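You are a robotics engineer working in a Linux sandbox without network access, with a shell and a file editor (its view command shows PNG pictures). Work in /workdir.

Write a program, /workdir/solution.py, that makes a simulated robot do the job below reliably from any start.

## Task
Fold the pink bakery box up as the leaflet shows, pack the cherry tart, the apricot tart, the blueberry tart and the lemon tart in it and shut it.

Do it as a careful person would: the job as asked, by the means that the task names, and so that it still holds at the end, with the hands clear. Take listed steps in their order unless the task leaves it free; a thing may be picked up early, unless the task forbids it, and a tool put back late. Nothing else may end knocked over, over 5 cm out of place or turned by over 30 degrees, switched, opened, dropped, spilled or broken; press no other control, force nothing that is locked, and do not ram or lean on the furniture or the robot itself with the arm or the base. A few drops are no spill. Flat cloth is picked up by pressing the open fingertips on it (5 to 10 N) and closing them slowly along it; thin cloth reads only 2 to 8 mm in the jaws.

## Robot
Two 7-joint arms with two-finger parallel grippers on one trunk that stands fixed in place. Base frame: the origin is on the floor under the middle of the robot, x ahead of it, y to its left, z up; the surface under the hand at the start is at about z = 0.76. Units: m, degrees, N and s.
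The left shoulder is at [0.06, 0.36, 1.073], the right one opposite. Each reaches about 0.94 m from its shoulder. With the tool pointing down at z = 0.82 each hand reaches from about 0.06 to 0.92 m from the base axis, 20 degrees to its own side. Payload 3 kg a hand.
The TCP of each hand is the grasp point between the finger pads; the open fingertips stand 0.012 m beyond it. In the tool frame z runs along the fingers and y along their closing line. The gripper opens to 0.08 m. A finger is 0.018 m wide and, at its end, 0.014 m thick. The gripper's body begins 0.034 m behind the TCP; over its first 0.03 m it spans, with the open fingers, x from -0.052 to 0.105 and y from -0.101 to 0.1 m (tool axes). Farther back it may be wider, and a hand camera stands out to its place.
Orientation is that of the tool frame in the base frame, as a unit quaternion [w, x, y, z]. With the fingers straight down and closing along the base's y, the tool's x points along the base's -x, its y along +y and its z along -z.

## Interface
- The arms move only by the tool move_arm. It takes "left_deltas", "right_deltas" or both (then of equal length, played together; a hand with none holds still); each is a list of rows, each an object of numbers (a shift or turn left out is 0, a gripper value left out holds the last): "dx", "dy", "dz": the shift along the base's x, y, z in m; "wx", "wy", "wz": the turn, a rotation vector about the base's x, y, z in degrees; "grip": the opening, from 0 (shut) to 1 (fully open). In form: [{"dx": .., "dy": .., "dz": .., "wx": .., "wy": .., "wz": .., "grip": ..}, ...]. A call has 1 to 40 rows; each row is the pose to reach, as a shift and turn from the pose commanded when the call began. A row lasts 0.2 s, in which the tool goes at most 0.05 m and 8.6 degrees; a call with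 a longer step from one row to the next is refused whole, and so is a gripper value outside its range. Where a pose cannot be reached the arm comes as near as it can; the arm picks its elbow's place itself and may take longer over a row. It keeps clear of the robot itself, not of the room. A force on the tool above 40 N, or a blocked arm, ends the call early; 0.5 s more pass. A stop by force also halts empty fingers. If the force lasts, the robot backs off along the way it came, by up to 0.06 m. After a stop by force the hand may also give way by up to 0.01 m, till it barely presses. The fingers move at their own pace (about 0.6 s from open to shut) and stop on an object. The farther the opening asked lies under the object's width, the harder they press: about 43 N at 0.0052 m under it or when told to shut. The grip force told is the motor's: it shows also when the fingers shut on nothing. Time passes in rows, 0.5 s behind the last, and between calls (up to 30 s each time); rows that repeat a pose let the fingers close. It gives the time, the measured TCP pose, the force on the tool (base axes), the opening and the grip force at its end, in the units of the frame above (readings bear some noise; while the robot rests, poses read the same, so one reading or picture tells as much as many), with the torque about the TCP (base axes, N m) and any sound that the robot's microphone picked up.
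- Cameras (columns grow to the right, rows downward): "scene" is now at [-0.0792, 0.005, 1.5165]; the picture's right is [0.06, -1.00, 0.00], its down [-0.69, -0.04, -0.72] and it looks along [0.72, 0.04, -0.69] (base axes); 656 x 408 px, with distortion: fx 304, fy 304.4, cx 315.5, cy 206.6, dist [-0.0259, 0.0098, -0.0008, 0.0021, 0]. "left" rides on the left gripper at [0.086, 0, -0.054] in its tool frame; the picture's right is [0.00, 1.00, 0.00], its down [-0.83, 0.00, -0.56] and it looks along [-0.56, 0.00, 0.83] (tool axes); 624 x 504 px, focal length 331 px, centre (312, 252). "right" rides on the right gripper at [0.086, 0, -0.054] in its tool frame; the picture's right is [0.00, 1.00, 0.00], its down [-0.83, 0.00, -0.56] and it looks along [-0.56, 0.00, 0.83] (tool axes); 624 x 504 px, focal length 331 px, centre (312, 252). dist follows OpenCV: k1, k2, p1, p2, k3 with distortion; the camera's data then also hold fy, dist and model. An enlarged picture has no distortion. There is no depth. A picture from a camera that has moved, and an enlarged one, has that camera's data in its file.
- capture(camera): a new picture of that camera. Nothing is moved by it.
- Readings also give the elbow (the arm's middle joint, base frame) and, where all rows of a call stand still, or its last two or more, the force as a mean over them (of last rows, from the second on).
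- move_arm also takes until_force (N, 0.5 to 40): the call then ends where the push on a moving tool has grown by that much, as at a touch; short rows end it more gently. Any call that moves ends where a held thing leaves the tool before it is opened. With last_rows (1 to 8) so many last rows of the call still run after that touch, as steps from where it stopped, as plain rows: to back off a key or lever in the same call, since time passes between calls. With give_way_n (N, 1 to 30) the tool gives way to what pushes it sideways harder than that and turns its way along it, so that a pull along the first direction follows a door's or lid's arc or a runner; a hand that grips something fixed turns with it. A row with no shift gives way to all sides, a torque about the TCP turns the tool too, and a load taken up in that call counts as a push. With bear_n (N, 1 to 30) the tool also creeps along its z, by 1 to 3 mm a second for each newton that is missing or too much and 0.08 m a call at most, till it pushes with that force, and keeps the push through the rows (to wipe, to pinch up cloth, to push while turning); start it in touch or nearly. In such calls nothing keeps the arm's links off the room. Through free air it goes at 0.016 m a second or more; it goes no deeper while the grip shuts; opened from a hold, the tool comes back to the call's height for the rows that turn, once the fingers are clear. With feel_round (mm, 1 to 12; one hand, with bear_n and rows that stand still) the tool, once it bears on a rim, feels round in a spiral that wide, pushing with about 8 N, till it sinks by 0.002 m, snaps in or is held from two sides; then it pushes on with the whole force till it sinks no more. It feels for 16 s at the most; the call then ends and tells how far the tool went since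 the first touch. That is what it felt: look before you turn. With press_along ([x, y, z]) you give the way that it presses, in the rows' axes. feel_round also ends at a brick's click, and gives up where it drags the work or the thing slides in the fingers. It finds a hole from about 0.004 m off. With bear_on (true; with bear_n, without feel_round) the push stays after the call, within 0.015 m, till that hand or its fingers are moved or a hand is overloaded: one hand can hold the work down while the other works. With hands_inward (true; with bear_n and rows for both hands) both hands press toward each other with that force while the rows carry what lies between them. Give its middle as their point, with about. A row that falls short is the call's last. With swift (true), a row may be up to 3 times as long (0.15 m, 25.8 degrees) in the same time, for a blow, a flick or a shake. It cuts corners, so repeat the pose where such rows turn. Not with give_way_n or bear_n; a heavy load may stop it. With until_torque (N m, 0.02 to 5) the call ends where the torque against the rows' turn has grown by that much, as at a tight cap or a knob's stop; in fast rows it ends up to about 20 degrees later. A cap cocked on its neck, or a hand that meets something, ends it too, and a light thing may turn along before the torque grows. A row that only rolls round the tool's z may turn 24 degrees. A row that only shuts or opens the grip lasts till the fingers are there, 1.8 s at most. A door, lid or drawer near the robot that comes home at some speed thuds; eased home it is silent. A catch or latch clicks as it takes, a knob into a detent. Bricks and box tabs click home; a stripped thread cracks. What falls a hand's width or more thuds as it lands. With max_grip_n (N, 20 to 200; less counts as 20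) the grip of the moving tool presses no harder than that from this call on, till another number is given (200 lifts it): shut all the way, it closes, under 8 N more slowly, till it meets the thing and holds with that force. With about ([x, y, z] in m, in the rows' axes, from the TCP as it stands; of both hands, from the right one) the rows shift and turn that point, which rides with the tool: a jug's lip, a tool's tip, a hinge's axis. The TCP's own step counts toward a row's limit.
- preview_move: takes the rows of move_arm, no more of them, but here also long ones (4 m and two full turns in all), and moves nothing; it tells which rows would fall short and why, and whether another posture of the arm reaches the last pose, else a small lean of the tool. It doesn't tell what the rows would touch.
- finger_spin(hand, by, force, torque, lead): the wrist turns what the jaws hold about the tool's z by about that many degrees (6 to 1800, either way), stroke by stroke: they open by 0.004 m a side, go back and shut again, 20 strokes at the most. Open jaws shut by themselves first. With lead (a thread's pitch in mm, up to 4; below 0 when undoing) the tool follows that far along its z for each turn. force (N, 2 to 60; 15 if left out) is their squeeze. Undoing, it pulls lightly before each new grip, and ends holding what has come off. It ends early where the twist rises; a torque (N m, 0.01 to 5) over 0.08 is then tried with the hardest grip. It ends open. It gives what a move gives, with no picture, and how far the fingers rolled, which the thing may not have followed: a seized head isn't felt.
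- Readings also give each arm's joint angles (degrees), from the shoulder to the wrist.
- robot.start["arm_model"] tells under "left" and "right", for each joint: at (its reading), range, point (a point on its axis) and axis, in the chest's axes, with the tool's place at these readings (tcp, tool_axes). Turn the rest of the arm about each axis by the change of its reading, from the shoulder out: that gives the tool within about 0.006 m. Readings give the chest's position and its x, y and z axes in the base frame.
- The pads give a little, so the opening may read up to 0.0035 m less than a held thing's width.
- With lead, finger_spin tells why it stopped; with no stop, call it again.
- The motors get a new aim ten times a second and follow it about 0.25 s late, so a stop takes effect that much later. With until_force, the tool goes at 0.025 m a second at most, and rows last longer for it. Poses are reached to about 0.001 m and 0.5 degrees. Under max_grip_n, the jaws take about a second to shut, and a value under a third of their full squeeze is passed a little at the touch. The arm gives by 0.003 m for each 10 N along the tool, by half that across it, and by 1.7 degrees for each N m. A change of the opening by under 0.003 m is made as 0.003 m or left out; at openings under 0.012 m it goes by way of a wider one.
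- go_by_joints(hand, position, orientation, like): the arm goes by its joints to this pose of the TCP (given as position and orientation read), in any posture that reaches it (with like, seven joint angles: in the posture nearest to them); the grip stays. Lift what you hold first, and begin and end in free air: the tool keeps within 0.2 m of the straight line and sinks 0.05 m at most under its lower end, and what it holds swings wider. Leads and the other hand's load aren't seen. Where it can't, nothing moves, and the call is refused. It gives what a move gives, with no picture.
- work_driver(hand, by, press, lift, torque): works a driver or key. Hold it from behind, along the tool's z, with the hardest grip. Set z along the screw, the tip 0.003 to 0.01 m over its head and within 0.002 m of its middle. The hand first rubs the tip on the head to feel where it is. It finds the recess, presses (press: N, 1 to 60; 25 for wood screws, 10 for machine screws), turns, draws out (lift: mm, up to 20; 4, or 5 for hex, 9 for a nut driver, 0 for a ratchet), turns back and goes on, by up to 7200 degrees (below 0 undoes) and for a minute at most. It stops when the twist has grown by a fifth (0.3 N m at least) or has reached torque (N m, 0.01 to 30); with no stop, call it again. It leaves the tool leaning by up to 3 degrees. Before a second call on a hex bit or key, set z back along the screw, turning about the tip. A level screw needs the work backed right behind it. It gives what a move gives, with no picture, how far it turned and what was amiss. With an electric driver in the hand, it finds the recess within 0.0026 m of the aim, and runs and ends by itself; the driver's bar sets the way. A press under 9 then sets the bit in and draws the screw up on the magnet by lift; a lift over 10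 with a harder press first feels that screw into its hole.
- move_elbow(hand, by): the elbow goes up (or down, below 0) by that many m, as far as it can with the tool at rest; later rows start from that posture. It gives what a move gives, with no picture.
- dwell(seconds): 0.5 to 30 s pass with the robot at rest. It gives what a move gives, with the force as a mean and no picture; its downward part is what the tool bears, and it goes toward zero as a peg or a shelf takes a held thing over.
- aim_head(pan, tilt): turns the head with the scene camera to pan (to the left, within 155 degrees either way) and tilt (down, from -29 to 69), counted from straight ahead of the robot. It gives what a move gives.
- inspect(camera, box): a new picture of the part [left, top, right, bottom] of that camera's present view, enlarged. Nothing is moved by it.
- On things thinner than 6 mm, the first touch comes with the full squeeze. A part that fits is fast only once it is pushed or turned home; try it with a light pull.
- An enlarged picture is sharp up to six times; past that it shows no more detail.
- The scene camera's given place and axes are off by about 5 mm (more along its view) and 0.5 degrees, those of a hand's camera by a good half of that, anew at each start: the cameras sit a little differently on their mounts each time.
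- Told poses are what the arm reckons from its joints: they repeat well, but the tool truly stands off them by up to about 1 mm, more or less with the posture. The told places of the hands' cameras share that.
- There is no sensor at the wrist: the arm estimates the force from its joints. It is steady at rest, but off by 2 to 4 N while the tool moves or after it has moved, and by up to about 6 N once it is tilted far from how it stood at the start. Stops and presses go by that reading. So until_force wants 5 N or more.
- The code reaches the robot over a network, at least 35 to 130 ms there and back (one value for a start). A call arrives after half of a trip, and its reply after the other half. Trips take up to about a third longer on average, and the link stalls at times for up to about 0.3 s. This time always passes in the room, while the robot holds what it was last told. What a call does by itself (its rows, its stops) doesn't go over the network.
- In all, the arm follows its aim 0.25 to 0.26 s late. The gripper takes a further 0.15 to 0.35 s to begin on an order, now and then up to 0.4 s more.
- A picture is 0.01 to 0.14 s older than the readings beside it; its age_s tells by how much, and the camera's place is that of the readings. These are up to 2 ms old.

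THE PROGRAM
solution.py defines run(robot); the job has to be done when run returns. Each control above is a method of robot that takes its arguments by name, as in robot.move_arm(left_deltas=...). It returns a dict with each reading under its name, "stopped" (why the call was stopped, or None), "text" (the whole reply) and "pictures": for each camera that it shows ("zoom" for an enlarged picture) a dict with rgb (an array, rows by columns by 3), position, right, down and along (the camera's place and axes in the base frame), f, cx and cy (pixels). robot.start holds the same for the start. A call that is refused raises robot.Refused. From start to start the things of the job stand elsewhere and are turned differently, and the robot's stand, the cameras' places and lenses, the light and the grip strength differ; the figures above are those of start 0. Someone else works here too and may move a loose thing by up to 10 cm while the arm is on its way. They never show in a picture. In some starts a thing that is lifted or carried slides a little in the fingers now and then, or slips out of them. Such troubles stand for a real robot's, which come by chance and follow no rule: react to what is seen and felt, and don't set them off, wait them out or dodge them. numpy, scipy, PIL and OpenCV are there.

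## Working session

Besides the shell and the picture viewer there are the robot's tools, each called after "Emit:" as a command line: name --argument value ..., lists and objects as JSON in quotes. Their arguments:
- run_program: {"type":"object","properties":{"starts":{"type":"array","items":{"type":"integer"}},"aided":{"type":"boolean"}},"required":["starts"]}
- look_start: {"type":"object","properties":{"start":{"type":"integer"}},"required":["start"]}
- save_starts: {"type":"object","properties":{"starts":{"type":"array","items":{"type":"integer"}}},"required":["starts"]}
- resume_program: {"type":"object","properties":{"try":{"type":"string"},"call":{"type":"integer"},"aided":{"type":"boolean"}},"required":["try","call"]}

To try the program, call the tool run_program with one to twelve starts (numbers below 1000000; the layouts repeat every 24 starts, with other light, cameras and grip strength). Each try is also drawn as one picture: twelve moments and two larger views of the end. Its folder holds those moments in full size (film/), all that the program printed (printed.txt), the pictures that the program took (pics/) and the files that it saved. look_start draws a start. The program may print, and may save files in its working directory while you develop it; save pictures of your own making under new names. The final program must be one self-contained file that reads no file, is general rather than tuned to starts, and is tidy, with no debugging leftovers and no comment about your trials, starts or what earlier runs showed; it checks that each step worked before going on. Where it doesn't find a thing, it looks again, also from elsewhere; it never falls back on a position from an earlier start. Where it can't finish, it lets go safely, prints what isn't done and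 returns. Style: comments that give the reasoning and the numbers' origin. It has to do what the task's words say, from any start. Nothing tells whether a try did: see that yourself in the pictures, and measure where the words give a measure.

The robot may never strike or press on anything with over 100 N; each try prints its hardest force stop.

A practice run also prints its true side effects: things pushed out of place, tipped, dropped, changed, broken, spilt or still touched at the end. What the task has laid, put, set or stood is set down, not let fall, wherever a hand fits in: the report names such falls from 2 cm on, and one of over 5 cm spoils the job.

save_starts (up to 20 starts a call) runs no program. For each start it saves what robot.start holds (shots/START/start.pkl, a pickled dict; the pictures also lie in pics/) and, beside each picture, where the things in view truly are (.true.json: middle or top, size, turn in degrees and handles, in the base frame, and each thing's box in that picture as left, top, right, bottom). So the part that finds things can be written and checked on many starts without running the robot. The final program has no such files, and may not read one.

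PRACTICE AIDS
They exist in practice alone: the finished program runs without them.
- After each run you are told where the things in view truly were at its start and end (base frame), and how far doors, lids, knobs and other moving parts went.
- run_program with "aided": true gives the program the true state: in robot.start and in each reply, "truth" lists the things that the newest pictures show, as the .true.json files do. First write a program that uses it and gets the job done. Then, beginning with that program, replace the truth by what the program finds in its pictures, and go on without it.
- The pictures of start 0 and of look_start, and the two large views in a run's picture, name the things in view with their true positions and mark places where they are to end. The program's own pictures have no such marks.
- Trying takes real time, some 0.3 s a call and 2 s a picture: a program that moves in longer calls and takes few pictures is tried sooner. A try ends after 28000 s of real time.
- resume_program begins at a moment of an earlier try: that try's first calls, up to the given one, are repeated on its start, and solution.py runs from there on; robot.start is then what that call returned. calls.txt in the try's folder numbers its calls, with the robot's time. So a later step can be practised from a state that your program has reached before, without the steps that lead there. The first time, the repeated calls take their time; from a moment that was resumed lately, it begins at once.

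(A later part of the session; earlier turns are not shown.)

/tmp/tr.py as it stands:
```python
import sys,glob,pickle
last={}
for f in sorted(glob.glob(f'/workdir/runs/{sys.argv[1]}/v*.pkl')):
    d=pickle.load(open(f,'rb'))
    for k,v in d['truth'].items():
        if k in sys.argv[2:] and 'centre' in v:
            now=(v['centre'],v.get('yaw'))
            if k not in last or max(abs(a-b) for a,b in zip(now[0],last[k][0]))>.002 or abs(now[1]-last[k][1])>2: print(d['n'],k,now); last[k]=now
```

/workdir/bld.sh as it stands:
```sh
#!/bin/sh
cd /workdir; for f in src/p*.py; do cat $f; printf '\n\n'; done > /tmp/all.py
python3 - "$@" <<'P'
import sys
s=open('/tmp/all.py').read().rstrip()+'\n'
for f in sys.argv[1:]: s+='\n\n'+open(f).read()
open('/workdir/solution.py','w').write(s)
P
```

Emit:
run_program --starts '[25,26,28,30,32,34,35,37]' --aided true

```text
start 25: the program ran to its end; ended at 345 s after 147 calls; force stops 0; side effects: none; picture: runs/067_start25/film.png
truly, at the start (base frame, m): pink bakery box middle [0.744, -0.37, 0.761], turned 25.0 degrees; cherry tart middle [0.618, 0.205, 0.774], turned 23.0 degrees; pink bakery box inside top [0.743, -0.368, 0.763], turned 25.0 degrees; apricot tart middle [0.699, 0.239, 0.774], turned 46.0 degrees; blueberry tart middle [0.647, 0.139, 0.774], turned 69.0 degrees; lemon tart middle [0.728, 0.173, 0.774], turned 92.0 degrees; pink bakery box left back ear middle [0.595, -0.327, 0.761], turned to 0.0 degrees (shut 90.0, open 0.0); tin tart tray middle [0.673, 0.189, 0.766], turned 23.0 degrees; pink bakery box left lid wing middle [0.561, -0.231, 0.761], turned to 0.0 degrees (shut 90.0, open 0.0); pink bakery box left side middle [0.638, -0.419, 0.761], turned to 0.0 degrees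 (shut 90.0, open 0.0); measure button middle [0.657, 0.347, 0.789], slid to -0.0 (shut 0.0, open 0.003); pink bakery box back wall middle [0.7, -0.277, 0.761], turned to -0.0 degrees (shut 90.0, open 0.0); pink bakery box lid middle [0.659, -0.189, 0.761], turned to 0.0 degrees (shut 90.0, open 0.0); laser measure middle [0.675, 0.35, 0.773], turned 8.0 degrees; pink bakery box left front ear middle [0.681, -0.512, 0.761], turned to -0.0 degrees (shut 90.0, open 0.0); pink bakery box lid flap middle [0.62, -0.105, 0.761], turned to 0.0 degrees (shut 90.0, open 0.0)
truly, at the end (base frame, m): pink bakery box middle [0.665, -0.315, 0.762], turned 21.0 degrees; cherry tart middle [0.618, 0.205, 0.774], turned 23.0 degrees; pink bakery box inside top [0.664, -0.313, 0.763], turned 21.0 degrees; apricot tart middle [0.699, 0.239, 0.774], turned 46.0 degrees; blueberry tart middle [0.647, 0.139, 0.774], turned 69.0 degrees; lemon tart middle [0.728, 0.173, 0.774], turned 92.0 degrees; pink bakery box left front ear middle [0.593, -0.453, 0.765], turned to 0.0 degrees (shut 90.0, open 0.0); tin tart tray middle [0.673, 0.189, 0.766], turned 23.0 degrees; pink bakery box lid flap middle [0.558, -0.043, 0.762], turned to 0.0 degrees (shut 90.0, open 0.0); pink bakery box left side middle [0.556, -0.358, 0.765], turned to 8.5 degrees (shut 90.0, open 0.0); pink bakery box inner wall middle [0.723, -0.464, 0.762], turned to -0.0 degrees (shut 90.0, open 0.0); pink bakery box wall top middle [0.712, -0.437, 0.762], turned to 0.0 degrees (shut 90.0, open 0.0); pink bakery box front wall middle [0.702, -0.41, 0.762], turned to 0.0 degrees (shut 90.0, open 0.0); laser measure middle [0.675, 0.35, 0.773], turned 8.0 degrees; pink bakery box lid middle [0.592, -0.129, 0.761], turned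 to 0.0 degrees (shut 90.0, open 0.0); pink bakery box right lid wing middle [0.69, -0.088, 0.762], turned to 0.1 degrees (shut 90.0, open 0.0)
truly, parts that move: pink bakery box left back ear turns from 90 (shut) to 0 (open) degrees: 0 at the start, 0 to 0 on the way, 0 at the end; pink bakery box left lid wing turns from 90 (shut) to 0 (open) degrees: 0 at the start, 0 to 0 on the way, -0 at the end; pink bakery box left side turns from 90 (shut) to 0 (open) degrees: 0 at the start, 0 to 8.5 on the way, 8.5 at the end; measure button slides from 0 (shut) to 3 (open) mm: -0 at the start, -0 to -0 on the way, -0 at the end; pink bakery box back wall turns from 90 (shut) to 0 (open) degrees: -0 at the start, -0 to -0 on the way, -0 at the end; pink bakery box lid turns from 90 (shut) to 0 (open) degrees: 0 at the start, 0 to 0 on the way, 0 at the end; pink bakery box left front ear turns from 90 (shut) to 0 (open) degrees: -0 at the start, -0 to -0 on the way, 0 at the end; pink bakery box lid flap turns from 90 (shut) to 0 (open) degrees: 0 at the start, 0 to 0 on the way, 0 at the end

start 26: the program ran to its end; ended at 985 s after 488 calls; force stops 3, the hardest at 44 N; side effects: none; picture: runs/067_start26/film.png
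truly, at the start (base frame, m): pink bakery box middle [0.714, -0.237, 0.761], turned 1.0 degrees; cherry tart middle [0.808, 0.327, 0.774], turned -106.0 degrees; pink bakery box inside top [0.714, -0.235, 0.763], turned 1.0 degrees; apricot tart middle [0.783, 0.243, 0.774], turned -83.0 degrees; blueberry tart middle [0.739, 0.347, 0.774], turned -60.0 degrees; lemon tart middle [0.714, 0.263, 0.774], turned -37.0 degrees; pink bakery box left side middle [0.596, -0.239, 0.761], turned to 0.0 degrees (shut 90.0, open 0.0); measure button middle [0.657, 0.447, 0.789], slid to -0.0 (shut 0.0, open 0.003); tin tart tray middle [0.761, 0.295, 0.766], turned -106.0 degrees; pink bakery box left back ear middle [0.595, -0.137, 0.761], turned to 0.0 degrees (shut 90.0, open 0.0); pink bakery box back wall middle [0.712, -0.135, 0.761], turned to -0.0 degrees (shut 90.0, open 0.0); laser measure middle [0.675, 0.45, 0.773], turned 8.0 degrees; pink bakery box left front ear middle [0.598, -0.342, 0.761], turned to -0.0 degrees (shut 90.0, open 0.0); pink bakery box front wall middle [0.715, -0.339, 0.761], turned to -0.0 degrees (shut 90.0, open 0.0); pink bakery box wall top middle [0.716, -0.368, 0.761], turned to -0.0 degrees (shut 90.0, open 0.0); pink bakery box right side middle [0.831, -0.235, 0.761], turned to 0.0 degrees (shut 90.0, open 0.0)
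truly, at the end (base frame, m): pink bakery box middle [0.675, -0.031, 0.761], turned 178.0 degrees; cherry tart middle [0.71, -0.04, 0.773], turned -128.0 degrees; pink bakery box inside top [0.675, -0.033, 0.763], turned 178.0 degrees; apricot tart middle [0.644, 0.013, 0.773], turned -106.0 degrees; blueberry tart middle [0.714, 0.01, 0.773], turned -60.0 degrees; lemon tart middle [0.641, -0.037, 0.773], turned -43.0 degrees; laser measure middle [0.675, 0.45, 0.773], turned 8.0 degrees; pink bakery box right back ear middle [0.609, -0.103, 0.787], turned to 89.4 degrees (shut 90.0, open 0.0); pink bakery box back wall middle [0.672, -0.109, 0.787], turned to 86.9 degrees (shut 90.0, open 0.0); pink bakery box right lid wing middle [0.589, -0.031, 0.804], turned to 94.0 degrees (shut 90.0, open 0.0); pink bakery box right side middle [0.583, -0.028, 0.787], turned to 89.7 degrees (shut 90.0, open 0.0); pink bakery box lid middle [0.674, -0.04, 0.823], turned to 84.8 degrees (shut 90.0, open 0.0); pink bakery box left back ear middle [0.735, -0.107, 0.787], turned to 89.4 degrees (shut 90.0, open 0.0); tin tart tray middle [0.761, 0.295, 0.766], turned -106.0 degrees; pink bakery box left lid wing middle [0.76, -0.037, 0.804], turned to 95.9 degrees (shut 90.0, open 0.0); pink bakery box lid flap middle [0.677, 0.033, 0.812], turned to 92.0 degrees (shut 90.0, open 0.0)
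truly, parts that move: pink bakery box left side turns from 90 (shut) to 0 (open) degrees: 0 at the start, -0.1 to 151 on the way, 89.5 at the end; measure button slides from 0 (shut) to 3 (open) mm: -0 at the start, -0 to -0 on the way, -0 at the end; pink bakery box left back ear turns from 90 (shut) to 0 (open) degrees: 0 at the start, -39.2 to 147.9 on the way, 89.4 at the end; pink bakery box back wall turns from 90 (shut) to 0 (open) degrees: -0 at the start, -0.5 to 90.5 on the way, 86.9 at the end; pink bakery box left front ear turns from 90 (shut) to 0 (open) degrees: -0 at the start, -38.8 to 149.8 on the way, 89.6 at the end; pink bakery box front wall turns from 90 (shut) to 0 (open) degrees: -0 at the start, -0 to 90.5 on the way, 89.4 at the end; pink bakery box wall top turns from 90 (shut) to 0 (open) degrees: -0 at the start, -0 to 98.2 on the way, 86.6 at the end; pink bakery box right side turns from 90 (shut) to 0 (open) degrees: 0 at the start, 0 to 151 on the way, 89.7 at the end

start 28: the program ran to its end; ended at 920 s after 460 calls; force stops 0; side effects: none; picture: runs/067_start28/film.png
truly, at the start (base frame, m): pink bakery box middle [0.727, -0.277, 0.761], turned 2.0 degrees; cherry tart middle [0.617, 0.222, 0.774], turned 6.0 degrees; pink bakery box inside top [0.726, -0.276, 0.763], turned 2.0 degrees; apricot tart middle [0.705, 0.231, 0.774], turned 29.0 degrees; blueberry tart middle [0.624, 0.15, 0.774], turned 52.0 degrees; lemon tart middle [0.712, 0.159, 0.774], turned 75.0 degrees; pink bakery box back wall middle [0.724, -0.175, 0.761], turned to -0.0 degrees (shut 90.0, open 0.0); pink bakery box left back ear middle [0.607, -0.179, 0.761], turned to 0.0 degrees (shut 90.0, open 0.0); pink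 bakery box lid middle [0.721, -0.078, 0.761], turned to 0.0 degrees (shut 90.0, open 0.0); pink bakery box left lid wing middle [0.614, -0.078, 0.761], turned to 0.0 degrees (shut 90.0, open 0.0); pink bakery box left side middle [0.609, -0.281, 0.761], turned to 0.0 degrees (shut 90.0, open 0.0); measure button middle [0.657, 0.397, 0.789], slid to -0.0 (shut 0.0, open 0.003); pink bakery box right back ear middle [0.841, -0.172, 0.761], turned to 0.0 degrees (shut 90.0, open 0.0); tin tart tray middle [0.664, 0.19, 0.766], turned 6.0 degrees; laser measure middle [0.675, 0.4, 0.773], turned 8.0 degrees; pink bakery box right lid wing middle [0.827, -0.072, 0.761], turned to 0.0 degrees (shut 90.0, open 0.0)
truly, at the end (base frame, m): pink bakery box middle [0.668, -0.059, 0.761], turned -180.0 degrees; cherry tart middle [0.703, -0.095, 0.773], turned 7.0 degrees; pink bakery box inside top [0.668, -0.061, 0.763], turned -180.0 degrees; apricot tart middle [0.634, -0.031, 0.773], turned 28.0 degrees; blueberry tart middle [0.636, -0.097, 0.773], turned 55.0 degrees; lemon tart middle [0.703, -0.032, 0.773], turned 72.0 degrees; laser measure middle [0.675, 0.4, 0.773], turned 8.0 degrees; pink bakery box right back ear middle [0.605, -0.133, 0.787], turned to 89.5 degrees (shut 90.0, open 0.0); pink bakery box back wall middle [0.668, -0.137, 0.787], turned to 87.5 degrees (shut 90.0, open 0.0); pink bakery box right lid wing middle [0.582, -0.063, 0.793], turned to 93.8 degrees (shut 90.0, open 0.0); pink bakery box right side middle [0.576, -0.059, 0.787], turned to 90.0 degrees (shut 90.0, open 0.0); pink bakery box lid middle [0.668, -0.067, 0.813], turned to 92.3 degrees (shut 90.0, open 0.0); tin tart tray middle [0.664, 0.19, 0.766], turned 6.0 degrees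; pink bakery box left back ear middle [0.731, -0.133, 0.787], turned to 89.4 degrees (shut 90.0, open 0.0); pink bakery box wall top middle [0.668, 0.014, 0.813], turned to 88.6 degrees (shut 90.0, open 0.0); pink bakery box left lid wing middle [0.754, -0.063, 0.793], turned to 93.6 degrees (shut 90.0, open 0.0)
truly, parts that move: pink bakery box back wall turns from 90 (shut) to 0 (open) degrees: -0 at the start, -0.1 to 90.5 on the way, 87.5 at the end; pink bakery box left back ear turns from 90 (shut) to 0 (open) degrees: 0 at the start, -49.8 to 148.3 on the way, 89.4 at the end; pink bakery box lid turns from 90 (shut) to 0 (open) degrees: 0 at the start, -0.9 to 92.3 on the way, 92.3 at the end; pink bakery box left lid wing turns from 90 (shut) to 0 (open) degrees: 0 at the start, -1.3 to 160 on the way, 93.6 at the end; pink bakery box left side turns from 90 (shut) to 0 (open) degrees: 0 at the start, 0 to 153.8 on the way, 89.7 at the end; measure button slides from 0 (shut) to 3 (open) mm: -0 at the start, -0 to -0 on the way, -0 at the end; pink bakery box right back ear turns from 90 (shut) to 0 (open) degrees: 0 at the start, -30.4 to 148.2 on the way, 89.5 at the end; pink bakery box right lid wing turns from 90 (shut) to 0 (open) degrees: 0 at the start, 0 to 162.6 on the way, 93.8 at the end

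start 30: the program ran to its end; ended at 939 s after 457 calls; force stops 0; side effects: none; picture: runs/067_start30/film.png
truly, at the start (base frame, m): pink bakery box middle [0.716, -0.209, 0.761], turned -4.0 degrees; cherry tart middle [0.707, 0.218, 0.774], turned 107.0 degrees; pink bakery box inside top [0.716, -0.208, 0.763], turned -4.0 degrees; apricot tart middle [0.681, 0.302, 0.774], turned 130.0 degrees; blueberry tart middle [0.776, 0.24, 0.774], turned 153.0 degrees; lemon tart middle [0.749, 0.324, 0.774], turned 176.0 degrees; pink bakery box left back ear middle [0.606, -0.1, 0.761], turned to 0.0 degrees (shut 90.0, open 0.0); pink bakery box left side middle [0.599, -0.202, 0.761], turned to -0.0 degrees (shut 90.0, open 0.0); pink bakery box left lid wing middle [0.623, 0.0, 0.761], turned to 0.0 degrees (shut 90.0, open 0.0); measure button middle [0.707, 0.497, 0.789], slid to -0.0 (shut 0.0, open 0.003); laser measure middle [0.725, 0.5, 0.773], turned 8.0 degrees; pink bakery box back wall middle [0.722, -0.107, 0.761], turned to -0.0 degrees (shut 90.0, open 0.0); tin tart tray middle [0.728, 0.271, 0.766], turned 107.0 degrees; pink bakery box left front ear middle [0.593, -0.304, 0.761], turned to -0.0 degrees (shut 90.0, open 0.0); pink bakery box lid middle [0.729, -0.01, 0.761], turned to -0.0 degrees (shut 90.0, open 0.0); pink bakery box front wall middle [0.709, -0.311, 0.761], turned to -0.0 degrees (shut 90.0, open 0.0)
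truly, at the end (base frame, m): pink bakery box middle [0.712, 0.002, 0.761], turned 180.0 degrees; cherry tart middle [0.746, -0.032, 0.773], turned 57.0 degrees; pink bakery box inside top [0.712, 0.0, 0.763], turned 180.0 degrees; apricot tart middle [0.677, 0.03, 0.773], turned 80.0 degrees; blueberry tart middle [0.678, -0.035, 0.773], turned 153.0 degrees; lemon tart middle [0.75, 0.029, 0.773], turned 175.0 degrees; pink bakery box right back ear middle [0.648, -0.071, 0.787], turned to 89.5 degrees (shut 90.0, open 0.0); laser measure middle [0.725, 0.5, 0.773], turned 8.0 degrees; pink bakery box right lid wing middle [0.626, -0.001, 0.793], turned to 93.7 degrees (shut 90.0, open 0.0); pink bakery box back wall middle [0.711, -0.076, 0.787], turned to 87.6 degrees (shut 90.0, open 0.0); pink bakery box right side middle [0.621, 0.002, 0.787], turned to 89.7 degrees (shut 90.0, open 0.0); pink bakery box lid middle [0.712, -0.005, 0.812], turned to 92.3 degrees (shut 90.0, open 0.0); tin tart tray middle [0.728, 0.271, 0.766], turned 107.0 degrees; pink bakery box left back ear middle [0.775, -0.072, 0.787], turned to 89.4 degrees (shut 90.0, open 0.0); pink bakery box wall top middle [0.713, 0.075, 0.813], turned to 87.0 degrees (shut 90.0, open 0.0); pink bakery box left lid wing middle [0.798, -0.003, 0.793], turned to 94.3 degrees (shut 90.0, open 0.0)
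truly, parts that move: pink bakery box left back ear turns from 90 (shut) to 0 (open) degrees: 0 at the start, -44.8 to 148.6 on the way, 89.4 at the end; pink bakery box left side turns from 90 (shut) to 0 (open) degrees: -0 at the start, -2.6 to 152.4 on the way, 89.3 at the end; pink bakery box left lid wing turns from 90 (shut) to 0 (open) degrees: 0 at the start, -2.9 to 161.2 on the way, 94.3 at the end; measure button slides from 0 (shut) to 3 (open) mm: -0 at the start, -0 to -0 on the way, -0 at the end; pink bakery box back wall turns from 90 (shut) to 0 (open) degrees: -0 at the start, -0.3 to 90.5 on the way, 87.6 at the end; pink bakery box left front ear turns from 90 (shut) to 0 (open) degrees: -0 at the start, -44.4 to 148.7 on the way, 89.6 at the end; pink bakery box lid turns from 90 (shut) to 0 (open) degrees: -0 at the start, -0.9 to 92.3 on the way, 92.3 at the end; pink bakery box front wall turns from 90 (shut) to 0 (open) degrees: -0 at the start, -0 to 90.5 on the way, 89.4 at the end

start 32: the program ran to its end; ended at 1068 s after 520 calls; force stops 1, the hardest at 58 N; side effects: none; picture: runs/067_start32/film.png
truly, at the start (base frame, m): pink bakery box middle [0.704, -0.306, 0.761], turned -177.0 degrees; cherry tart middle [0.734, 0.047, 0.774], turned 167.0 degrees; pink bakery box inside top [0.704, -0.308, 0.763], turned -177.0 degrees; apricot tart middle [0.648, 0.066, 0.774], turned -170.0 degrees; blueberry tart middle [0.75, 0.118, 0.774], turned -147.0 degrees; lemon tart middle [0.664, 0.137, 0.774], turned -124.0 degrees; measure button middle [0.657, 0.397, 0.789], slid to -0.0 (shut 0.0, open 0.003); pink bakery box right side middle [0.587, -0.313, 0.761], turned to 0.0 degrees (shut 90.0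, open 0.0); pink bakery box right back ear middle [0.593, -0.415, 0.761], turned to 0.0 degrees (shut 90.0, open 0.0); laser measure middle [0.675, 0.4, 0.773], turned 8.0 degrees; tin tart tray middle [0.699, 0.092, 0.766], turned 167.0 degrees; pink bakery box right front ear middle [0.581, -0.211, 0.761], turned to -0.0 degrees (shut 90.0, open 0.0); pink bakery box back wall middle [0.71, -0.408, 0.761], turned to -0.0 degrees (shut 90.0, open 0.0); pink bakery box right lid wing middle [0.609, -0.514, 0.761], turned to 0.0 degrees (shut 90.0, open 0.0); pink bakery box front wall middle [0.698, -0.204, 0.761], turned to -0.0 degrees (shut 90.0, open 0.0); pink bakery box lid middle [0.715, -0.505, 0.761], turned to 0.0 degrees (shut 90.0, open 0.0)
truly, at the end (base frame, m): pink bakery box middle [0.656, -0.101, 0.761], turned -180.0 degrees; cherry tart middle [0.692, -0.137, 0.773], turned 168.0 degrees; pink bakery box inside top [0.656, -0.103, 0.763], turned -180.0 degrees; apricot tart middle [0.622, -0.075, 0.773], turned -169.0 degrees; blueberry tart middle [0.622, -0.136, 0.773], turned -146.0 degrees; lemon tart middle [0.691, -0.073, 0.773], turned -122.0 degrees; measure button middle [0.657, 0.397, 0.789], slid to -0.0 (shut 0.0, open 0.003); pink bakery box right back ear middle [0.593, -0.175, 0.787], turned to 89.5 degrees (shut 90.0, open 0.0); laser measure middle [0.675, 0.4, 0.773], turned 8.0 degrees; pink bakery box back wall middle [0.656, -0.179, 0.787], turned to 87.5 degrees (shut 90.0, open 0.0); pink bakery box right lid wing middle [0.57, -0.105, 0.794], turned to 94.7 degrees (shut 90.0, open 0.0); pink bakery box right side middle [0.564, -0.102, 0.787], turned to 90.2 degrees (shut 90.0, open 0.0); pink bakery box lid middle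 [0.656, -0.108, 0.813], turned to 92.1 degrees (shut 90.0, open 0.0); pink bakery box left back ear middle [0.719, -0.174, 0.787], turned to 89.4 degrees (shut 90.0, open 0.0); pink bakery box left lid wing middle [0.741, -0.104, 0.794], turned to 95.4 degrees (shut 90.0, open 0.0); pink bakery box wall top middle [0.655, -0.027, 0.813], turned to 87.9 degrees (shut 90.0, open 0.0)
truly, parts that move: measure button slides from 0 (shut) to 3 (open) mm: -0 at the start, -0 to -0 on the way, -0 at the end; pink bakery box right side turns from 90 (shut) to 0 (open) degrees: 0 at the start, 0 to 152 on the way, 90.2 at the end; pink bakery box right back ear turns from 90 (shut) to 0 (open) degrees: 0 at the start, -43.2 to 148.4 on the way, 89.5 at the end; pink bakery box right front ear turns from 90 (shut) to 0 (open) degrees: -0 at the start, -42.8 to 149 on the way, 89.6 at the end; pink bakery box back wall turns from 90 (shut) to 0 (open) degrees: -0 at the start, -0.3 to 90.5 on the way, 87.5 at the end; pink bakery box right lid wing turns from 90 (shut) to 0 (open) degrees: 0 at the start, 0 to 162 on the way, 94.7 at the end; pink bakery box front wall turns from 90 (shut) to 0 (open) degrees: -0 at the start, -0 to 90.5 on the way, 89.4 at the end; pink bakery box lid turns from 90 (shut) to 0 (open) degrees: 0 at the start, -0.4 to 92.1 on the way, 92.1 at the end

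start 34: the program ran to its end; ended at 943 s after 475 calls; force stops 0; side effects: none; picture: runs/067_start34/film.png
truly, at the start (base frame, m): pink bakery box middle [0.747, -0.36, 0.761], turned -3.0 degrees; cherry tart middle [0.774, 0.096, 0.774], turned 164.0 degrees; pink bakery box inside top [0.747, -0.358, 0.763], turned -3.0 degrees; apricot tart middle [0.69, 0.119, 0.774], turned -173.0 degrees; blueberry tart middle [0.794, 0.165, 0.774], turned -150.0 degrees; lemon tart middle [0.709, 0.189, 0.774], turned -127.0 degrees; measure button middle [0.707, 0.347, 0.789], slid to -0.0 (shut 0.0, open 0.003); laser measure middle [0.725, 0.35, 0.773], turned 8.0 degrees; tin tart tray middle [0.742, 0.142, 0.766], turned 164.0 degrees; pink bakery box left back ear middle [0.635, -0.253, 0.761], turned to 0.0 degrees (shut 90.0, open 0.0); pink bakery box left side middle [0.63, -0.355, 0.761], turned to 0.0 degrees (shut 90.0, open 0.0); pink bakery box left lid wing middle [0.65, -0.153, 0.761], turned to 0.0 degrees (shut 90.0, open 0.0); pink bakery box left front ear middle [0.626, -0.457, 0.761], turned to -0.0 degrees (shut 90.0, open 0.0); pink bakery box back wall middle [0.751, -0.258, 0.761], turned to -0.0 degrees (shut 90.0, open 0.0); pink bakery box lid middle [0.756, -0.161, 0.761], turned to 0.0 degrees (shut 90.0, open 0.0); pink bakery box front wall middle [0.742, -0.462, 0.761], turned to -0.0 degrees (shut 90.0, open 0.0)
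truly, at the end (base frame, m): pink bakery box middle [0.694, -0.046, 0.761], turned -180.0 degrees; cherry tart middle [0.729, -0.079, 0.773], turned 164.0 degrees; pink bakery box inside top [0.694, -0.048, 0.763], turned -180.0 degrees; apricot tart middle [0.66, -0.019, 0.773], turned -171.0 degrees; blueberry tart middle [0.659, -0.082, 0.773], turned -149.0 degrees; lemon tart middle [0.727, -0.019, 0.773], turned -126.0 degrees; pink bakery box right back ear middle [0.631, -0.119, 0.787], turned to 89.5 degrees (shut 90.0, open 0.0); laser measure middle [0.725, 0.35, 0.773], turned 8.0 degrees; pink bakery box back wall middle [0.694, -0.123, 0.787], turned to 88.7 degrees (shut 90.0, open 0.0); pink bakery box right lid wing middle [0.608, -0.049, 0.793], turned to 94.0 degrees (shut 90.0, open 0.0); pink bakery box right side middle [0.602, -0.046, 0.787], turned to 90.6 degrees (shut 90.0, open 0.0); pink bakery box lid middle [0.694, -0.052, 0.812], turned to 91.6 degrees (shut 90.0, open 0.0); pink bakery box left back ear middle [0.757, -0.119, 0.787], turned to 89.5 degrees (shut 90.0, open 0.0); yellow legal pad middle [0.782, 0.595, 0.763], turned 8.0 degrees; pink bakery box wall top middle [0.693, 0.028, 0.813], turned to 87.7 degrees (shut 90.0, open 0.0); pink bakery box left lid wing middle [0.778, -0.049, 0.793], turned to 96.5 degrees (shut 90.0, open 0.0)
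truly, parts that move: measure button slides from 0 (shut) to 3 (open) mm: -0 at the start, -0 to -0 on the way, -0 at the end; pink bakery box left back ear turns from 90 (shut) to 0 (open) degrees: 0 at the start, -42.7 to 148.6 on the way, 89.5 at the end; pink bakery box left side turns from 90 (shut) to 0 (open) degrees: 0 at the start, -1.9 to 151.9 on the way, 89.2 at the end; pink bakery box left lid wing turns from 90 (shut) to 0 (open) degrees: 0 at the start, -2.7 to 164.9 on the way, 96.5 at the end; pink bakery box left front ear turns from 90 (shut) to 0 (open) degrees: -0 at the start, -42.3 to 148.9 on the way, 89.6 at the end; pink bakery box back wall turns from 90 (shut) to 0 (open) degrees: -0 at the start, -0.4 to 90.5 on the way, 88.7 at the end; pink bakery box lid turns from 90 (shut) to 0 (open) degrees: 0 at the start, -0.9 to 91.6 on the way, 91.6 at the end; pink bakery box front wall turns from 90 (shut) to 0 (open) degrees: -0 at the start, -0 to 90.5 on the way, 89.4 at the end

start 35: the program ran to its end; ended at 915 s after 450 calls; force stops 0; side effects: none; picture: runs/067_start35/film.png
truly, at the start (base frame, m): pink bakery box middle [0.696, -0.325, 0.761], turned 22.0 degrees; cherry tart middle [0.736, 0.232, 0.774], turned -42.0 degrees; pink bakery box inside top [0.695, -0.323, 0.763], turned 22.0 degrees; apricot tart middle [0.802, 0.174, 0.774], turned -19.0 degrees; blueberry tart middle [0.688, 0.178, 0.774], turned 4.0 degrees; lemon tart middle [0.754, 0.12, 0.774], turned 27.0 degrees; pink bakery box left side middle [0.587, -0.368, 0.761], turned to -0.0 degrees (shut 90.0, open 0.0); tin tart tray middle [0.745, 0.176, 0.766], turned -42.0 degrees; measure button middle [0.657, 0.347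, 0.789], slid to -0.0 (shut 0.0, open 0.003); pink bakery box left back ear middle [0.55, -0.273, 0.761], turned to 0.0 degrees (shut 90.0, open 0.0); pink bakery box lid flap middle [0.589, -0.054, 0.761], turned to 0.0 degrees (shut 90.0, open 0.0); pink bakery box left front ear middle [0.625, -0.463, 0.761], turned to -0.0 degrees (shut 90.0, open 0.0); pink bakery box back wall middle [0.658, -0.23, 0.761], turned to -0.0 degrees (shut 90.0, open 0.0); laser measure middle [0.675, 0.35, 0.773], turned 8.0 degrees; pink bakery box front wall middle [0.734, -0.42, 0.761], turned to -0.0 degrees (shut 90.0, open 0.0); pink bakery box wall top middle [0.744, -0.447, 0.761], turned to -0.0 degrees (shut 90.0, open 0.0)
truly, at the end (base frame, m): pink bakery box middle [0.673, -0.058, 0.761], turned -180.0 degrees; cherry tart middle [0.709, -0.091, 0.773], turned -38.0 degrees; pink bakery box inside top [0.673, -0.06, 0.763], turned -180.0 degrees; apricot tart middle [0.64, -0.03, 0.773], turned -17.0 degrees; blueberry tart middle [0.711, -0.029, 0.773], turned 5.0 degrees; lemon tart middle [0.641, -0.093, 0.773], turned 49.0 degrees; measure button middle [0.657, 0.347, 0.789], slid to -0.0 (shut 0.0, open 0.003); laser measure middle [0.675, 0.35, 0.773], turned 8.0 degrees; pink bakery box right back ear middle [0.61, -0.132, 0.787], turned to 89.5 degrees (shut 90.0, open 0.0); pink bakery box back wall middle [0.673, -0.136, 0.787], turned to 87.5 degrees (shut 90.0, open 0.0); pink bakery box right lid wing middle [0.587, -0.062, 0.793], turned to 93.9 degrees (shut 90.0, open 0.0); pink bakery box right side middle [0.581, -0.059, 0.787], turned to 90.2 degrees (shut 90.0, open 0.0); pink bakery box lid middle [0.673, -0.065, 0.813], turned to 92.4 degrees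 (shut 90.0, open 0.0); pink bakery box left back ear middle [0.736, -0.131, 0.787], turned to 89.5 degrees (shut 90.0, open 0.0); yellow legal pad middle [0.732, 0.595, 0.763], turned 8.0 degrees; pink bakery box right front ear middle [0.61, 0.015, 0.787], turned to 89.6 degrees (shut 90.0, open 0.0)
truly, parts that move: pink bakery box left side turns from 90 (shut) to 0 (open) degrees: -0 at the start, -0 to 154 on the way, 89.9 at the end; measure button slides from 0 (shut) to 3 (open) mm: -0 at the start, -0 to -0 on the way, -0 at the end; pink bakery box left back ear turns from 90 (shut) to 0 (open) degrees: 0 at the start, -50.6 to 148.4 on the way, 89.5 at the end; pink bakery box lid flap turns from 90 (shut) to 0 (open) degrees: 0 at the start, 0 to 121.8 on the way, 87.3 at the end; pink bakery box left front ear turns from 90 (shut) to 0 (open) degrees: -0 at the start, -50.3 to 149.2 on the way, 89.6 at the end; pink bakery box back wall turns from 90 (shut) to 0 (open) degrees: -0 at the start, -0.5 to 90.5 on the way, 87.5 at the end; pink bakery box front wall turns from 90 (shut) to 0 (open) degrees: -0 at the start, -0 to 90.5 on the way, 89.4 at the end; pink bakery box wall top turns from 90 (shut) to 0 (open) degrees: -0 at the start, -0 to 98.2 on the way, 88.3 at the end

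start 37: the program ran to its end; ended at 937 s after 445 calls; force stops 0; side effects: none; picture: runs/067_start37/film.png
truly, at the start (base frame, m): pink bakery box middle [0.71, -0.214, 0.761], turned 24.0 degrees; cherry tart middle [0.771, 0.355, 0.774], turned -68.0 degrees; pink bakery box inside top [0.709, -0.212, 0.763], turned 24.0 degrees; apricot tart middle [0.804, 0.274, 0.774], turned -45.0 degrees; blueberry tart middle [0.704, 0.329, 0.774], turned -22.0 degrees; lemon tart middle [0.737, 0.247, 0.774], turned 1.0 degrees; pink bakery box left back ear middle [0.562, -0.168, 0.761], turned to 0.0 degrees (shut 90.0, open 0.0); pink bakery box left lid wing middle [0.53, -0.072, 0.761], turned to 0.0 degrees (shut 90.0, open 0.0); pink bakery box left side middle [0.603, -0.261, 0.761], turned to 0.0 degrees (shut 90.0, open 0.0); pink bakery box back wall middle [0.668, -0.12, 0.761], turned to -0.0 degrees (shut 90.0, open 0.0); pink bakery box lid middle [0.629, -0.031, 0.761], turned to -0.0 degrees (shut 90.0, open 0.0); pink bakery box lid flap middle [0.592, 0.053, 0.761], turned to 0.0 degrees (shut 90.0, open 0.0); pink bakery box left front ear middle [0.644, -0.355, 0.761], turned to -0.0 degrees (shut 90.0, open 0.0); measure button middle [0.657, 0.497, 0.789], slid to -0.0 (shut 0.0, open 0.003); laser measure middle [0.675, 0.5, 0.773], turned 8.0 degrees; tin tart tray middle [0.754, 0.301, 0.766], turned -68.0 degrees
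truly, at the end (base frame, m): pink bakery box middle [0.657, -0.072, 0.761], turned 179.0 degrees; cherry tart middle [0.69, -0.105, 0.773], turned -118.0 degrees; pink bakery box inside top [0.657, -0.074, 0.763], turned 179.0 degrees; apricot tart middle [0.623, -0.045, 0.773], turned -96.0 degrees; blueberry tart middle [0.622, -0.107, 0.773], turned -23.0 degrees; lemon tart middle [0.695, -0.046, 0.773], turned -1.0 degrees; measure button middle [0.657, 0.497, 0.789], slid to -0.0 (shut 0.0, open 0.003); pink bakery box right back ear middle [0.593, -0.144, 0.787], turned to 89.5 degrees (shut 90.0, open 0.0); laser measure middle [0.675, 0.5, 0.773], turned 8.0 degrees; pink bakery box back wall middle [0.655, -0.15, 0.787], turned to 87.5 degrees (shut 90.0, open 0.0); pink bakery box right lid wing middle [0.571, -0.075, 0.793], turned to 93.8 degrees (shut 90.0, open 0.0); pink bakery box right side middle [0.565, -0.071, 0.787], turned to 90.4 degrees (shut 90.0, open 0.0); pink bakery box lid middle [0.656, -0.079, 0.813], turned to 92.4 degrees (shut 90.0, open 0.0); pink bakery box left back ear middle [0.719, -0.146, 0.787], turned to 89.4 degrees (shut 90.0, open 0.0); tin tart tray middle [0.756, 0.301, 0.766], turned -69.0 degrees; pink bakery box left lid wing middle [0.742, -0.077, 0.793], turned to 94.3 degrees (shut 90.0, open 0.0)
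truly, parts that move: pink bakery box left back ear turns from 90 (shut) to 0 (open) degrees: 0 at the start, -48.3 to 149 on the way, 89.4 at the end; pink bakery box left lid wing turns from 90 (shut) to 0 (open) degrees: 0 at the start, -1.8 to 161.2 on the way, 94.3 at the end; pink bakery box left side turns from 90 (shut) to 0 (open) degrees: 0 at the start, 0 to 153.4 on the way, 89.6 at the end; pink bakery box back wall turns from 90 (shut) to 0 (open) degrees: -0 at the start, -0.4 to 90.5 on the way, 87.5 at the end; pink bakery box lid turns from 90 (shut) to 0 (open) degrees: -0 at the start, -0.8 to 92.4 on the way, 92.4 at the end; pink bakery box lid flap turns from 90 (shut) to 0 (open) degrees: 0 at the start, 0 to 121.5 on the way, 87.3 at the end; pink bakery box left front ear turns from 90 (shut) to 0 (open) degrees: -0 at the start, -47.9 to 148.4 on the way, 89.6 at the end; measure button slides from 0 (shut) to 3 (open) mm: -0 at the start, -0 to -0 on the way, -0 at the end
```

```bash
cd /workdir; cat runs/067_start25/log.txt | cut -c1-230; echo; echo =====26; sed -n '/raise the back/,$p' runs/067_start26/log.txt | cut -c1-260; echo ====32; grep -E "Trying|>>|END" runs/067_start32/log.txt | grep -v "left the tool" | cut -c1-260
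```

```text
== find the blank and the tarts call 0 t 0
== lift the sides call 15 t 25
 look 17 (0.743 -0.371 24.9) s0.98 err -0.5 -1.4 -0.1 tilt 0 
 look 25 (0.680 -0.328 22.4) s0.99 err -0.9 -2.2 -0.6 tilt 0 
 look 33 (0.664 -0.316 21.6) s0.99 err -0.4 -2.6 -0.4 tilt 0 
 look 39 (0.665 -0.316 21.6) s0.98 err 0.6 -2.4 -0.4 tilt 0 
  edge -1.1 44
  edge -3.5 50
 look 55 (0.664 -0.319 21.1) s0.98 err 0.4 -1.8 0.1 tilt 0 *rs=32/32
  edge 4.2 60
  edge -3.5 66
 look 71 (0.668 -0.317 22.0) s0.99 err -0.3 -1.2 0.0 tilt 0 *ls=22/8
== stand the sides up call 73 t 148
 look 79 (0.665 -0.316 21.6) s0.99 err -0.1 -1.8 -0.4 tilt 0 ls=22/8
 look 87 (0.665 -0.316 21.8) s0.92 err 0.4 -1.8 -0.2 tilt 0 *ls=19/8 lbe=-18/0
 look 95 (0.664 -0.317 21.5) s0.93 err -0.3 -2.0 0.5 tilt 0 ls=19/8 lbe=-18/0 *rs=89/89
 look 103 (0.664 -0.317 21.5) s0.93 err 0.3 -1.6 -0.5 tilt 0 ls=19/8 lbe=-18/0
 look 111 (0.665 -0.317 21.5) s0.92 err 0.7 -1.7 -0.5 tilt 0 *ls=13/8 lbe=-18/0
 look 119 (0.665 -0.317 21.5) s0.92 err 0.4 -1.6 -0.5 tilt 0 ls=13/8 lbe=-18/0
 look 127 (0.665 -0.317 21.6) s0.94 err 0.4 -1.9 -0.4 tilt 0 *ls=19/8 lbe=-18/0
 look 135 (0.665 -0.317 21.4) s0.93 err 0.1 -2.1 0.4 tilt 0 ls=19/8 lbe=-18/0
 look 143 (0.665 -0.317 21.4) s0.93 err 0.1 -1.2 0.4 tilt 0 *ls=19/8 lbe=-18/0
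Stopped: could not stand the sides up. Not done: stand the sides up; fold the ears in; roll the front wall in; fold the wings; fold the flap; raise the back wall; pack the cherry tart; pack the apricot tart; pack the blueberry tar
END t 345.3 calls 147

=====26
== raise the back wall call 287 t 620
 look 299 (0.660 -0.069 180.0) s0.91 err 0.2 -3.2 -0.0 tilt 0 
 look 305 (0.661 -0.070 180.1) s0.90 err -0.1 -3.9 0.1 tilt 0 
 look 314 (0.661 -0.069 180.3) s0.86 err -0.9 -2.9 0.3 tilt 0 *back=13/14 lid=2
 look 326 (0.662 -0.067 180.0) s0.90 err -0.2 -1.2 0.0 tilt 0 *back=39 lid=7/4
== pack the cherry tart call 326 t 719
== pack the apricot tart call 345 t 752
== pack the blueberry tart call 363 t 780
  >> 371 l grip<pick<pack<_a ['stopped in row 2 (left hand): the held thing left the tool; the commanded pose is now the measured one']
== pack the lemon tart call 381 t 809
  >> 389 l grip<pick<pack<_a ['stopped in row 2 (left hand): the held thing left the tool; the commanded pose is now the measured one']
== shut the lid call 399 t 838
 look 402 (0.663 -0.067 180.1) s0.91 err 0.6 -0.9 0.1 tilt 0 *back=36/41 lid=10/4 flap=67/70
 look 408 (0.662 -0.068 180.1) s0.85 err -0.1 -1.7 0.1 tilt 0 flap=67/70
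 look 434 (0.662 -0.061 179.8) s0.95 err 0.3 3.5 -0.2 tilt 0 front=96/89 *back=79/88 lid=100/93 lbe=85/89
 look 436 (0.663 -0.061 179.6) s0.92 err 1.0 3.9 -0.4 tilt 0 *back=78/88 lid=99/93 lbe=85/89 rbe=85/90
 look 442 (0.662 -0.062 179.7) s0.81 err 0.0 3.2 -0.3 tilt 0 front=96/90 lid=101/93
  >> 444 r shut<_a<_run_code ['stopped in row 6 (right hand): the force on the tool passed its limit at 44 N (the readings are from after the stop); the commande']
Trying to shut the lid: stopped in row 6 (right hand): the force on the tool passed its limit at 44 N (the readings are from after the stop).
 look 451 (0.665 -0.042 178.1) s0.90 err -0.0 3.3 0.1 tilt 0 *back=79/87 lid=97/89 lbe=85/89 rbe=85/89
 look 454 (0.666 -0.041 178.3) s0.89 err 0.7 3.7 0.3 tilt 0 *back=79/87 lid=97/89 lbe=85/89 rbe=85/89
 look 461 (0.665 -0.045 178.0) s0.78 err 0.4 0.4 0.0 tilt 0 front=97/90 lid=98/89
  >> 463 r shut<_a<_run_code ['stopped in row 6 (right hand): the force on the tool passed its limit at 41 N (the readings are from after the stop); the commande']
Trying to shut the lid: stopped in row 6 (right hand): the force on the tool passed its limit at 41 N (the readings are from after the stop).
 look 470 (0.670 -0.032 178.0) s0.86 err 0.7 3.4 0.0 tilt 0 *back=78/87 lid=95/87 flap=88/91 lbe=85/89 rbe=85/89
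 look 472 (0.669 -0.033 178.0) s0.87 err 0.4 1.7 -0.0 tilt 0 *back=79/87 lid=95/87 flap=88/91 lbe=85/89 rbe=85/89
 look 480 (0.670 -0.039 177.5) s0.84 err -0.1 -2.9 -0.5 tilt 0 lid=95/87
  >> 482 r shut<_a<_run_code ['stopped in row 6 (right hand): the force on the tool passed its limit at 40 N (the readings are from after the stop); the commande']
Trying to shut the lid: stopped in row 6 (right hand): the force on the tool passed its limit at 40 N (the readings are from after the stop).
Stopped: could not shut the lid. Not done: shut the lid.
END t 984.5 calls 488
====32
  >> 183 r latch_front<fold_front<_a ['heard: click, click']
  >> 215 r shift<pry<fold_wings<_a ['stopped in row 3 (left hand): the force on the tool passed its limit at 58 N (the readings are from after the stop); the commanded']
Trying to fold the wings: stopped in row 3 (left hand): the force on the tool passed its limit at 58 N (the readings are from after the stop).
Trying to pack the blueberry tart: the tart has slipped out of the fingers.
Trying to pack the blueberry tart: the tart has slipped out of the fingers.
END t 1067.6 calls 520
```

```bash
cd /workdir; for s in 26 28 30 32 34 35 37; do echo "== $s"; grep -E "Trying|Stopped|END" runs/067_start$s/log.txt | cut -c1-200; done
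```

```text
== 26
Trying to shut the lid: stopped in row 6 (right hand): the force on the tool passed its limit at 44 N (the readings are from after the stop).
Trying to shut the lid: stopped in row 6 (right hand): the force on the tool passed its limit at 41 N (the readings are from after the stop).
Trying to shut the lid: stopped in row 6 (right hand): the force on the tool passed its limit at 40 N (the readings are from after the stop).
Stopped: could not shut the lid. Not done: shut the lid.
END t 984.5 calls 488
== 28
Trying to pack the apricot tart: the apricot tart has moved.
Trying to pack the blueberry tart: the blueberry tart is not to be seen.
END t 919.8 calls 460
== 30
END t 939.0 calls 457
== 32
Trying to fold the wings: stopped in row 3 (left hand): the force on the tool passed its limit at 58 N (the readings are from after the stop).
Trying to pack the blueberry tart: the tart has slipped out of the fingers.
Trying to pack the blueberry tart: the tart has slipped out of the fingers.
END t 1067.6 calls 520
== 34
Trying to pack the apricot tart: the tart has slipped out of the fingers.
END t 942.9 calls 475
== 35
END t 915.0 calls 450
== 37
END t 937.2 calls 445
```

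```bash
cd /workdir; grep -E "^(3[4-9]|[4-6][0-9]|7[0-2]) " runs/067_start25/trace.txt | cut -c1-150; grep "lift the sides" runs/067_start25/states.txt | grep -o "'edge': [0-9.]*"; python3 /tmp/tr.py 067_start25 box | head; for s in 26 28 30 32 34 35 37; do sed -n '/== lift the sides/,/== stand/p' runs/067_start$s/log.txt | grep -E "edge|\*" | sed -E 's/ look [0-9]+ \(([^)]*)\).*tilt [0-9]+/ (\1)/' | tr '\n' ' '; echo; done
```

```text
34 61.9 l fly<travel<touch_down<pin<lift_sides<_a 10 [0.6484, -0.262, 0.8372] [1.7, 2.1, 2.2] 0.0795 0.0 q7 3
35 64.7 l enter<touch_down<pin<lift_sides<_a 11 [0.6492, -0.2616, 0.7855] [0.4, 0.5, 2.5] 0.0795 0.1 q7 2
36 67.4 l shift<feel<touch_down<pin<lift_sides<_a 10 [0.6499, -0.2622, 0.778] [1.6, 2.0, 1.9] 0.0795 0.1 q7 2
37 68.2 l shift<bear<pin<lift_sides<_a 1 [0.6503, -0.2626, 0.7775] [-0.7, 3.2, 12.1] 0.0795 0.0 q7 2
38 69.1 r fly<view<view<look<_l<confirm<lift_sides 1 [0.7159, -0.3713, 1.0469] [-1.4, -0.5, 0.7] 0.0 29.5 q7 2
40 74.0 r fly<travel<pry<lift_sides<_a 17 [0.8375, -0.308, 0.8212] [0.2, 0.8, 1.1] 0.0 29.6 q7 -98
41 75.2 r fly<touch_edge<_t<pry<lift_sides<_a 3 [0.8366, -0.3073, 0.78] [-0.9, -0.2, 0.2] 0.0 29.6 q7 -99
42 77.8 r touch_edge<_t<pry<lift_sides<_a 9 [0.8376, -0.3073, 0.7724] [-1.9, -1.3, 1.4] 0.0 29.7 q7 -99
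43 80.0 r shift<feel<touch_edge<_t<pry<lift_sides 11 [0.8301, -0.311, 0.7723] [1.6, -1.1, 0.5] 0.0 29.6 q7 -98
44 81.4 r touch_edge<_t<pry<lift_sides<_a 4 [0.8292, -0.3113, 0.7731] [9.1, 0.1, 0.5] 0.0 29.7 q7 -98
45 86.4 r shift<pry<lift_sides<_a 22 [0.823, -0.3142, 0.7945] [7.8, -2.2, -1.1] 0.0 29.9 q7 -98
46 87.4 r shift<pry<lift_sides<_a 2 [0.8321, -0.3095, 0.7944] [-0.4, 0.4, -0.3] 0.0 30.0 q7 -99
47 88.6 r fly<touch_edge<_t<pry<lift_sides<_a 3 [0.8372, -0.3072, 0.7795] [-1.2, -0.1, 1.4] 0.0 30.2 q7 -99
48 90.2 r touch_edge<_t<pry<lift_sides<_a 5 [0.8378, -0.307, 0.7733] [-0.7, 0.3, 0.6] 0.0 29.5 q7 -99
49 92.8 r shift<feel<touch_edge<_t<pry<lift_sides 11 [0.8286, -0.3118, 0.7738] [2.9, 0.1, 1.4] 0.0 29.9 q7 -98
50 94.2 r touch_edge<_t<pry<lift_sides<_a 4 [0.8271, -0.3125, 0.7743] [8.1, 1.8, 0.4] 0.0 29.4 q7 -98
51 100.6 r shift<pry<lift_sides<_a 29 [0.8154, -0.3172, 0.8025] [4.7, -0.9, -0.5] 0.0 29.6 q7 -98
52 102.2 r pry<lift_sides<_a 5 [0.799, -0.3229, 0.8146] [4.9, -2.0, 0.9] 0.0 29.2 q7 -97
53 104.2 r fly<pry<lift_sides<_a 3 [0.8205, -0.3129, 0.8629] [-0.9, -0.6, 0.7] 0.0 30.4 q7 -98
54 108.0 r fly<view<view<look<_l<lift_sides 16 [0.7171, -0.3713, 1.0468] [0.7, -0.2, 0.2] 0.0 30.4 q7 1
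56 112.2 r fly<travel<pry<lift_sides<_a 17 [0.5318, -0.4292, 0.822] [0.3, 0.3, -0.2] 0.0 30.2 q7 -111
57 113.4 r fly<touch_edge<_t<pry<lift_sides<_a 3 [0.531, -0.4297, 0.7795] [-1.5, 1.0, 0.5] 0.0 30.1 q7 -109
58 115.6 r touch_edge<_t<pry<lift_sides<_a 8 [0.5313, -0.4286, 0.7679] [-0.7, -1.1, 0.4] 0.0 29.7 q7 -107
59 117.4 r shift<feel<touch_edge<_t<pry<lift_sides 11 [0.5343, -0.4271, 0.7677] [-2.2, 0.1, 2.2] 0.0 29.5 q7 -107
60 118.8 r touch_edge<_t<pry<lift_sides<_a 4 [0.5344, -0.427, 0.7678] [-11.7, -1.0, 5.8] 0.0 29.9 q7 -107
61 123.8 r shift<pry<lift_sides<_a 22 [0.5638, -0.416, 0.7895] [-1.3, -1.1, 0.5] 0.0 29.9 q7 -107
62 124.8 r shift<pry<lift_sides<_a 2 [0.5528, -0.4203, 0.7899] [0.9, -0.9, -1.1] 0.0 29.3 q7 -107
63 126.0 r fly<touch_edge<_t<pry<lift_sides<_a 3 [0.5306, -0.429, 0.7792] [-0.7, 0.1, 0.7] 0.0 30.2 q7 -108
64 127.6 r touch_edge<_t<pry<lift_sides<_a 5 [0.532, -0.4293, 0.7739] [-0.2, -1.0, 0.3] 0.0 29.8 q7 -107
65 130.0 r shift<feel<touch_edge<_t<pry<lift_sides 11 [0.5403, -0.4257, 0.7736] [-3.5, 0.7, 1.1] 0.0 29.9 q7 -107
66 131.5 r touch_edge<_t<pry<lift_sides<_a 4 [0.5423, -0.4259, 0.7735] [-6.6, -3.2, 3.7] 0.0 29.7 q7 -107
67 137.9 r shift<pry<lift_sides<_a 29 [0.5547, -0.4205, 0.8029] [0.0, -0.9, -0.6] 0.0 29.3 q7 -109
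68 139.5 r pry<lift_sides<_a 5 [0.5638, -0.4161, 0.8104] [-1.1, -0.8, 0.2] 0.0 29.6 q7 -108
69 140.7 r fly<pry<lift_sides<_a 3 [0.5402, -0.4248, 0.8605] [-0.4, -0.9, -0.3] 0.0 29.6 q7 -113
70 144.6 r fly<view<view<look<_l<lift_sides 16 [0.7165, -0.3753, 1.0464] [0.1, 0.3, 0.6] 0.0 30.0 q7 1
72 145.8 l release<let_go<lift_sides<_a 2 [0.6516, -0.2632, 0.7778] [3.3, -0.7, 11.8] 0.0795 0.1 q7 2
'edge': 0.5539999999999999
2 box ([0.744, -0.37, 0.761], 25.0)
25 box ([0.681, -0.326, 0.762], 23.0)
33 box ([0.664, -0.313, 0.761], 22.0)
55 box ([0.664, -0.317, 0.761], 21.0)
71 box ([0.668, -0.316, 0.761], 22.0)
79 box ([0.665, -0.314, 0.762], 22.0)
143 box ([0.665, -0.316, 0.762], 21.0)
  edge 0.5 36   edge -1.9 42  (0.658 -0.243 -3.1) *rs=34/31   edge -3.1 52   edge -6.6 58  (0.663 -0.242 -2.0) *ls=29/30 
  edge -0.2 36   edge -2.6 42  (0.673 -0.280 -2.0) *rs=33/31   edge -3.4 52   edge -7.0 58  (0.678 -0.279 -0.8) *ls=29/28 
  edge 1.6 36   edge -0.7 42  (0.667 -0.275 -6.5) *rs=32/31   edge -6.5 53   edge -8.9 59  (0.671 -0.274 -5.2) *ls=31/31 
  edge -3.1 36   edge -5.5 42  (0.667 -0.294 -175.5) *ls=36/31   edge -3.0 53   edge -6.2 59  (0.673 -0.294 -173.8) ls=36/31 *rs=30/31 
  edge -1.1 36   edge -2.5 42  (0.668 -0.278 -6.9) *rs=33/31   edge -6.7 53   edge -8.7 59  (0.674 -0.277 -5.3) *ls=30/32 
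  edge -2.2 36   edge -4.4 42  (0.664 -0.321 19.5) *rs=33/31   edge 1.2 52   edge -5.4 58  (0.669 -0.320 21.0) *ls=27/26 
  edge 0.1 36   edge -3.2 42  (0.654 -0.253 19.1) *rs=33/31   edge -4.1 52   edge -7.6 58  (0.658 -0.252 20.3) *ls=30/30 
```

```bash
cd /workdir; ./bld.sh; cat /tmp/t5.py; python3 /tmp/t5.py 067_start25 55 71; cp /tmp/m.png /tmp/m1.png; python3 /tmp/t5.py 067_start26 434,back 436,back
```

```text
exec(open('/tmp/t4.py').read().split("if __name__")[0])
from PIL import Image
def draw(p,box):
    im=p.rgb.copy(); im[p.open<.5]//=2
    for o in box.outlines(): cv2.polylines(im,[np.round(p.project(o)*16).astype(np.int32)],True,(0,255,0),1,cv2.LINE_AA,shift=4)
    return im
ims=[]
for a in sys.argv[2:]:
    n,*un=a.split(',')
    d=pickle.load(open(f'/workdir/runs/{sys.argv[1]}/v{int(n):04d}.pkl','rb')); p=Picture(d['shot'],d['mount'],d['parts']); b0=Box(d['box'])
    b,su=W.match(p,b0,un); show(n,b,su,d['truth'],['back','lid','flap']); print('   moved',((b.at(0,0)-b0.at(0,0))*1e3).round(1),list(find_tarts(p,p.place))); ims.append(draw(p,b))
ims+=[ims[0]*0]*(-len(ims)%3)
Image.fromarray(np.vstack([np.hstack(ims[i:i+3]) for i in range(0,len(ims),3)])).save('/tmp/m.png')
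55 s0.98 err 0.4 -1.7 0.1 back=0/0 lid=0/0 flap=0
   moved [-0.2 -2.3  0. ] []
71 s0.82 err -0.4 -1.2 0.0 back=0/0 lid=0/0 flap=0
   moved [3.2 1.5 0. ] []
434 s0.95 err 0.3 3.5 -0.2 back=79/88 lid=100/93 flap=88/87
   moved [0.4 6.2 0. ] []
436 s0.92 err 1.0 3.9 -0.4 back=78/88 lid=99/93 flap=88/87
   moved [0.7 0.4 0. ] []
```

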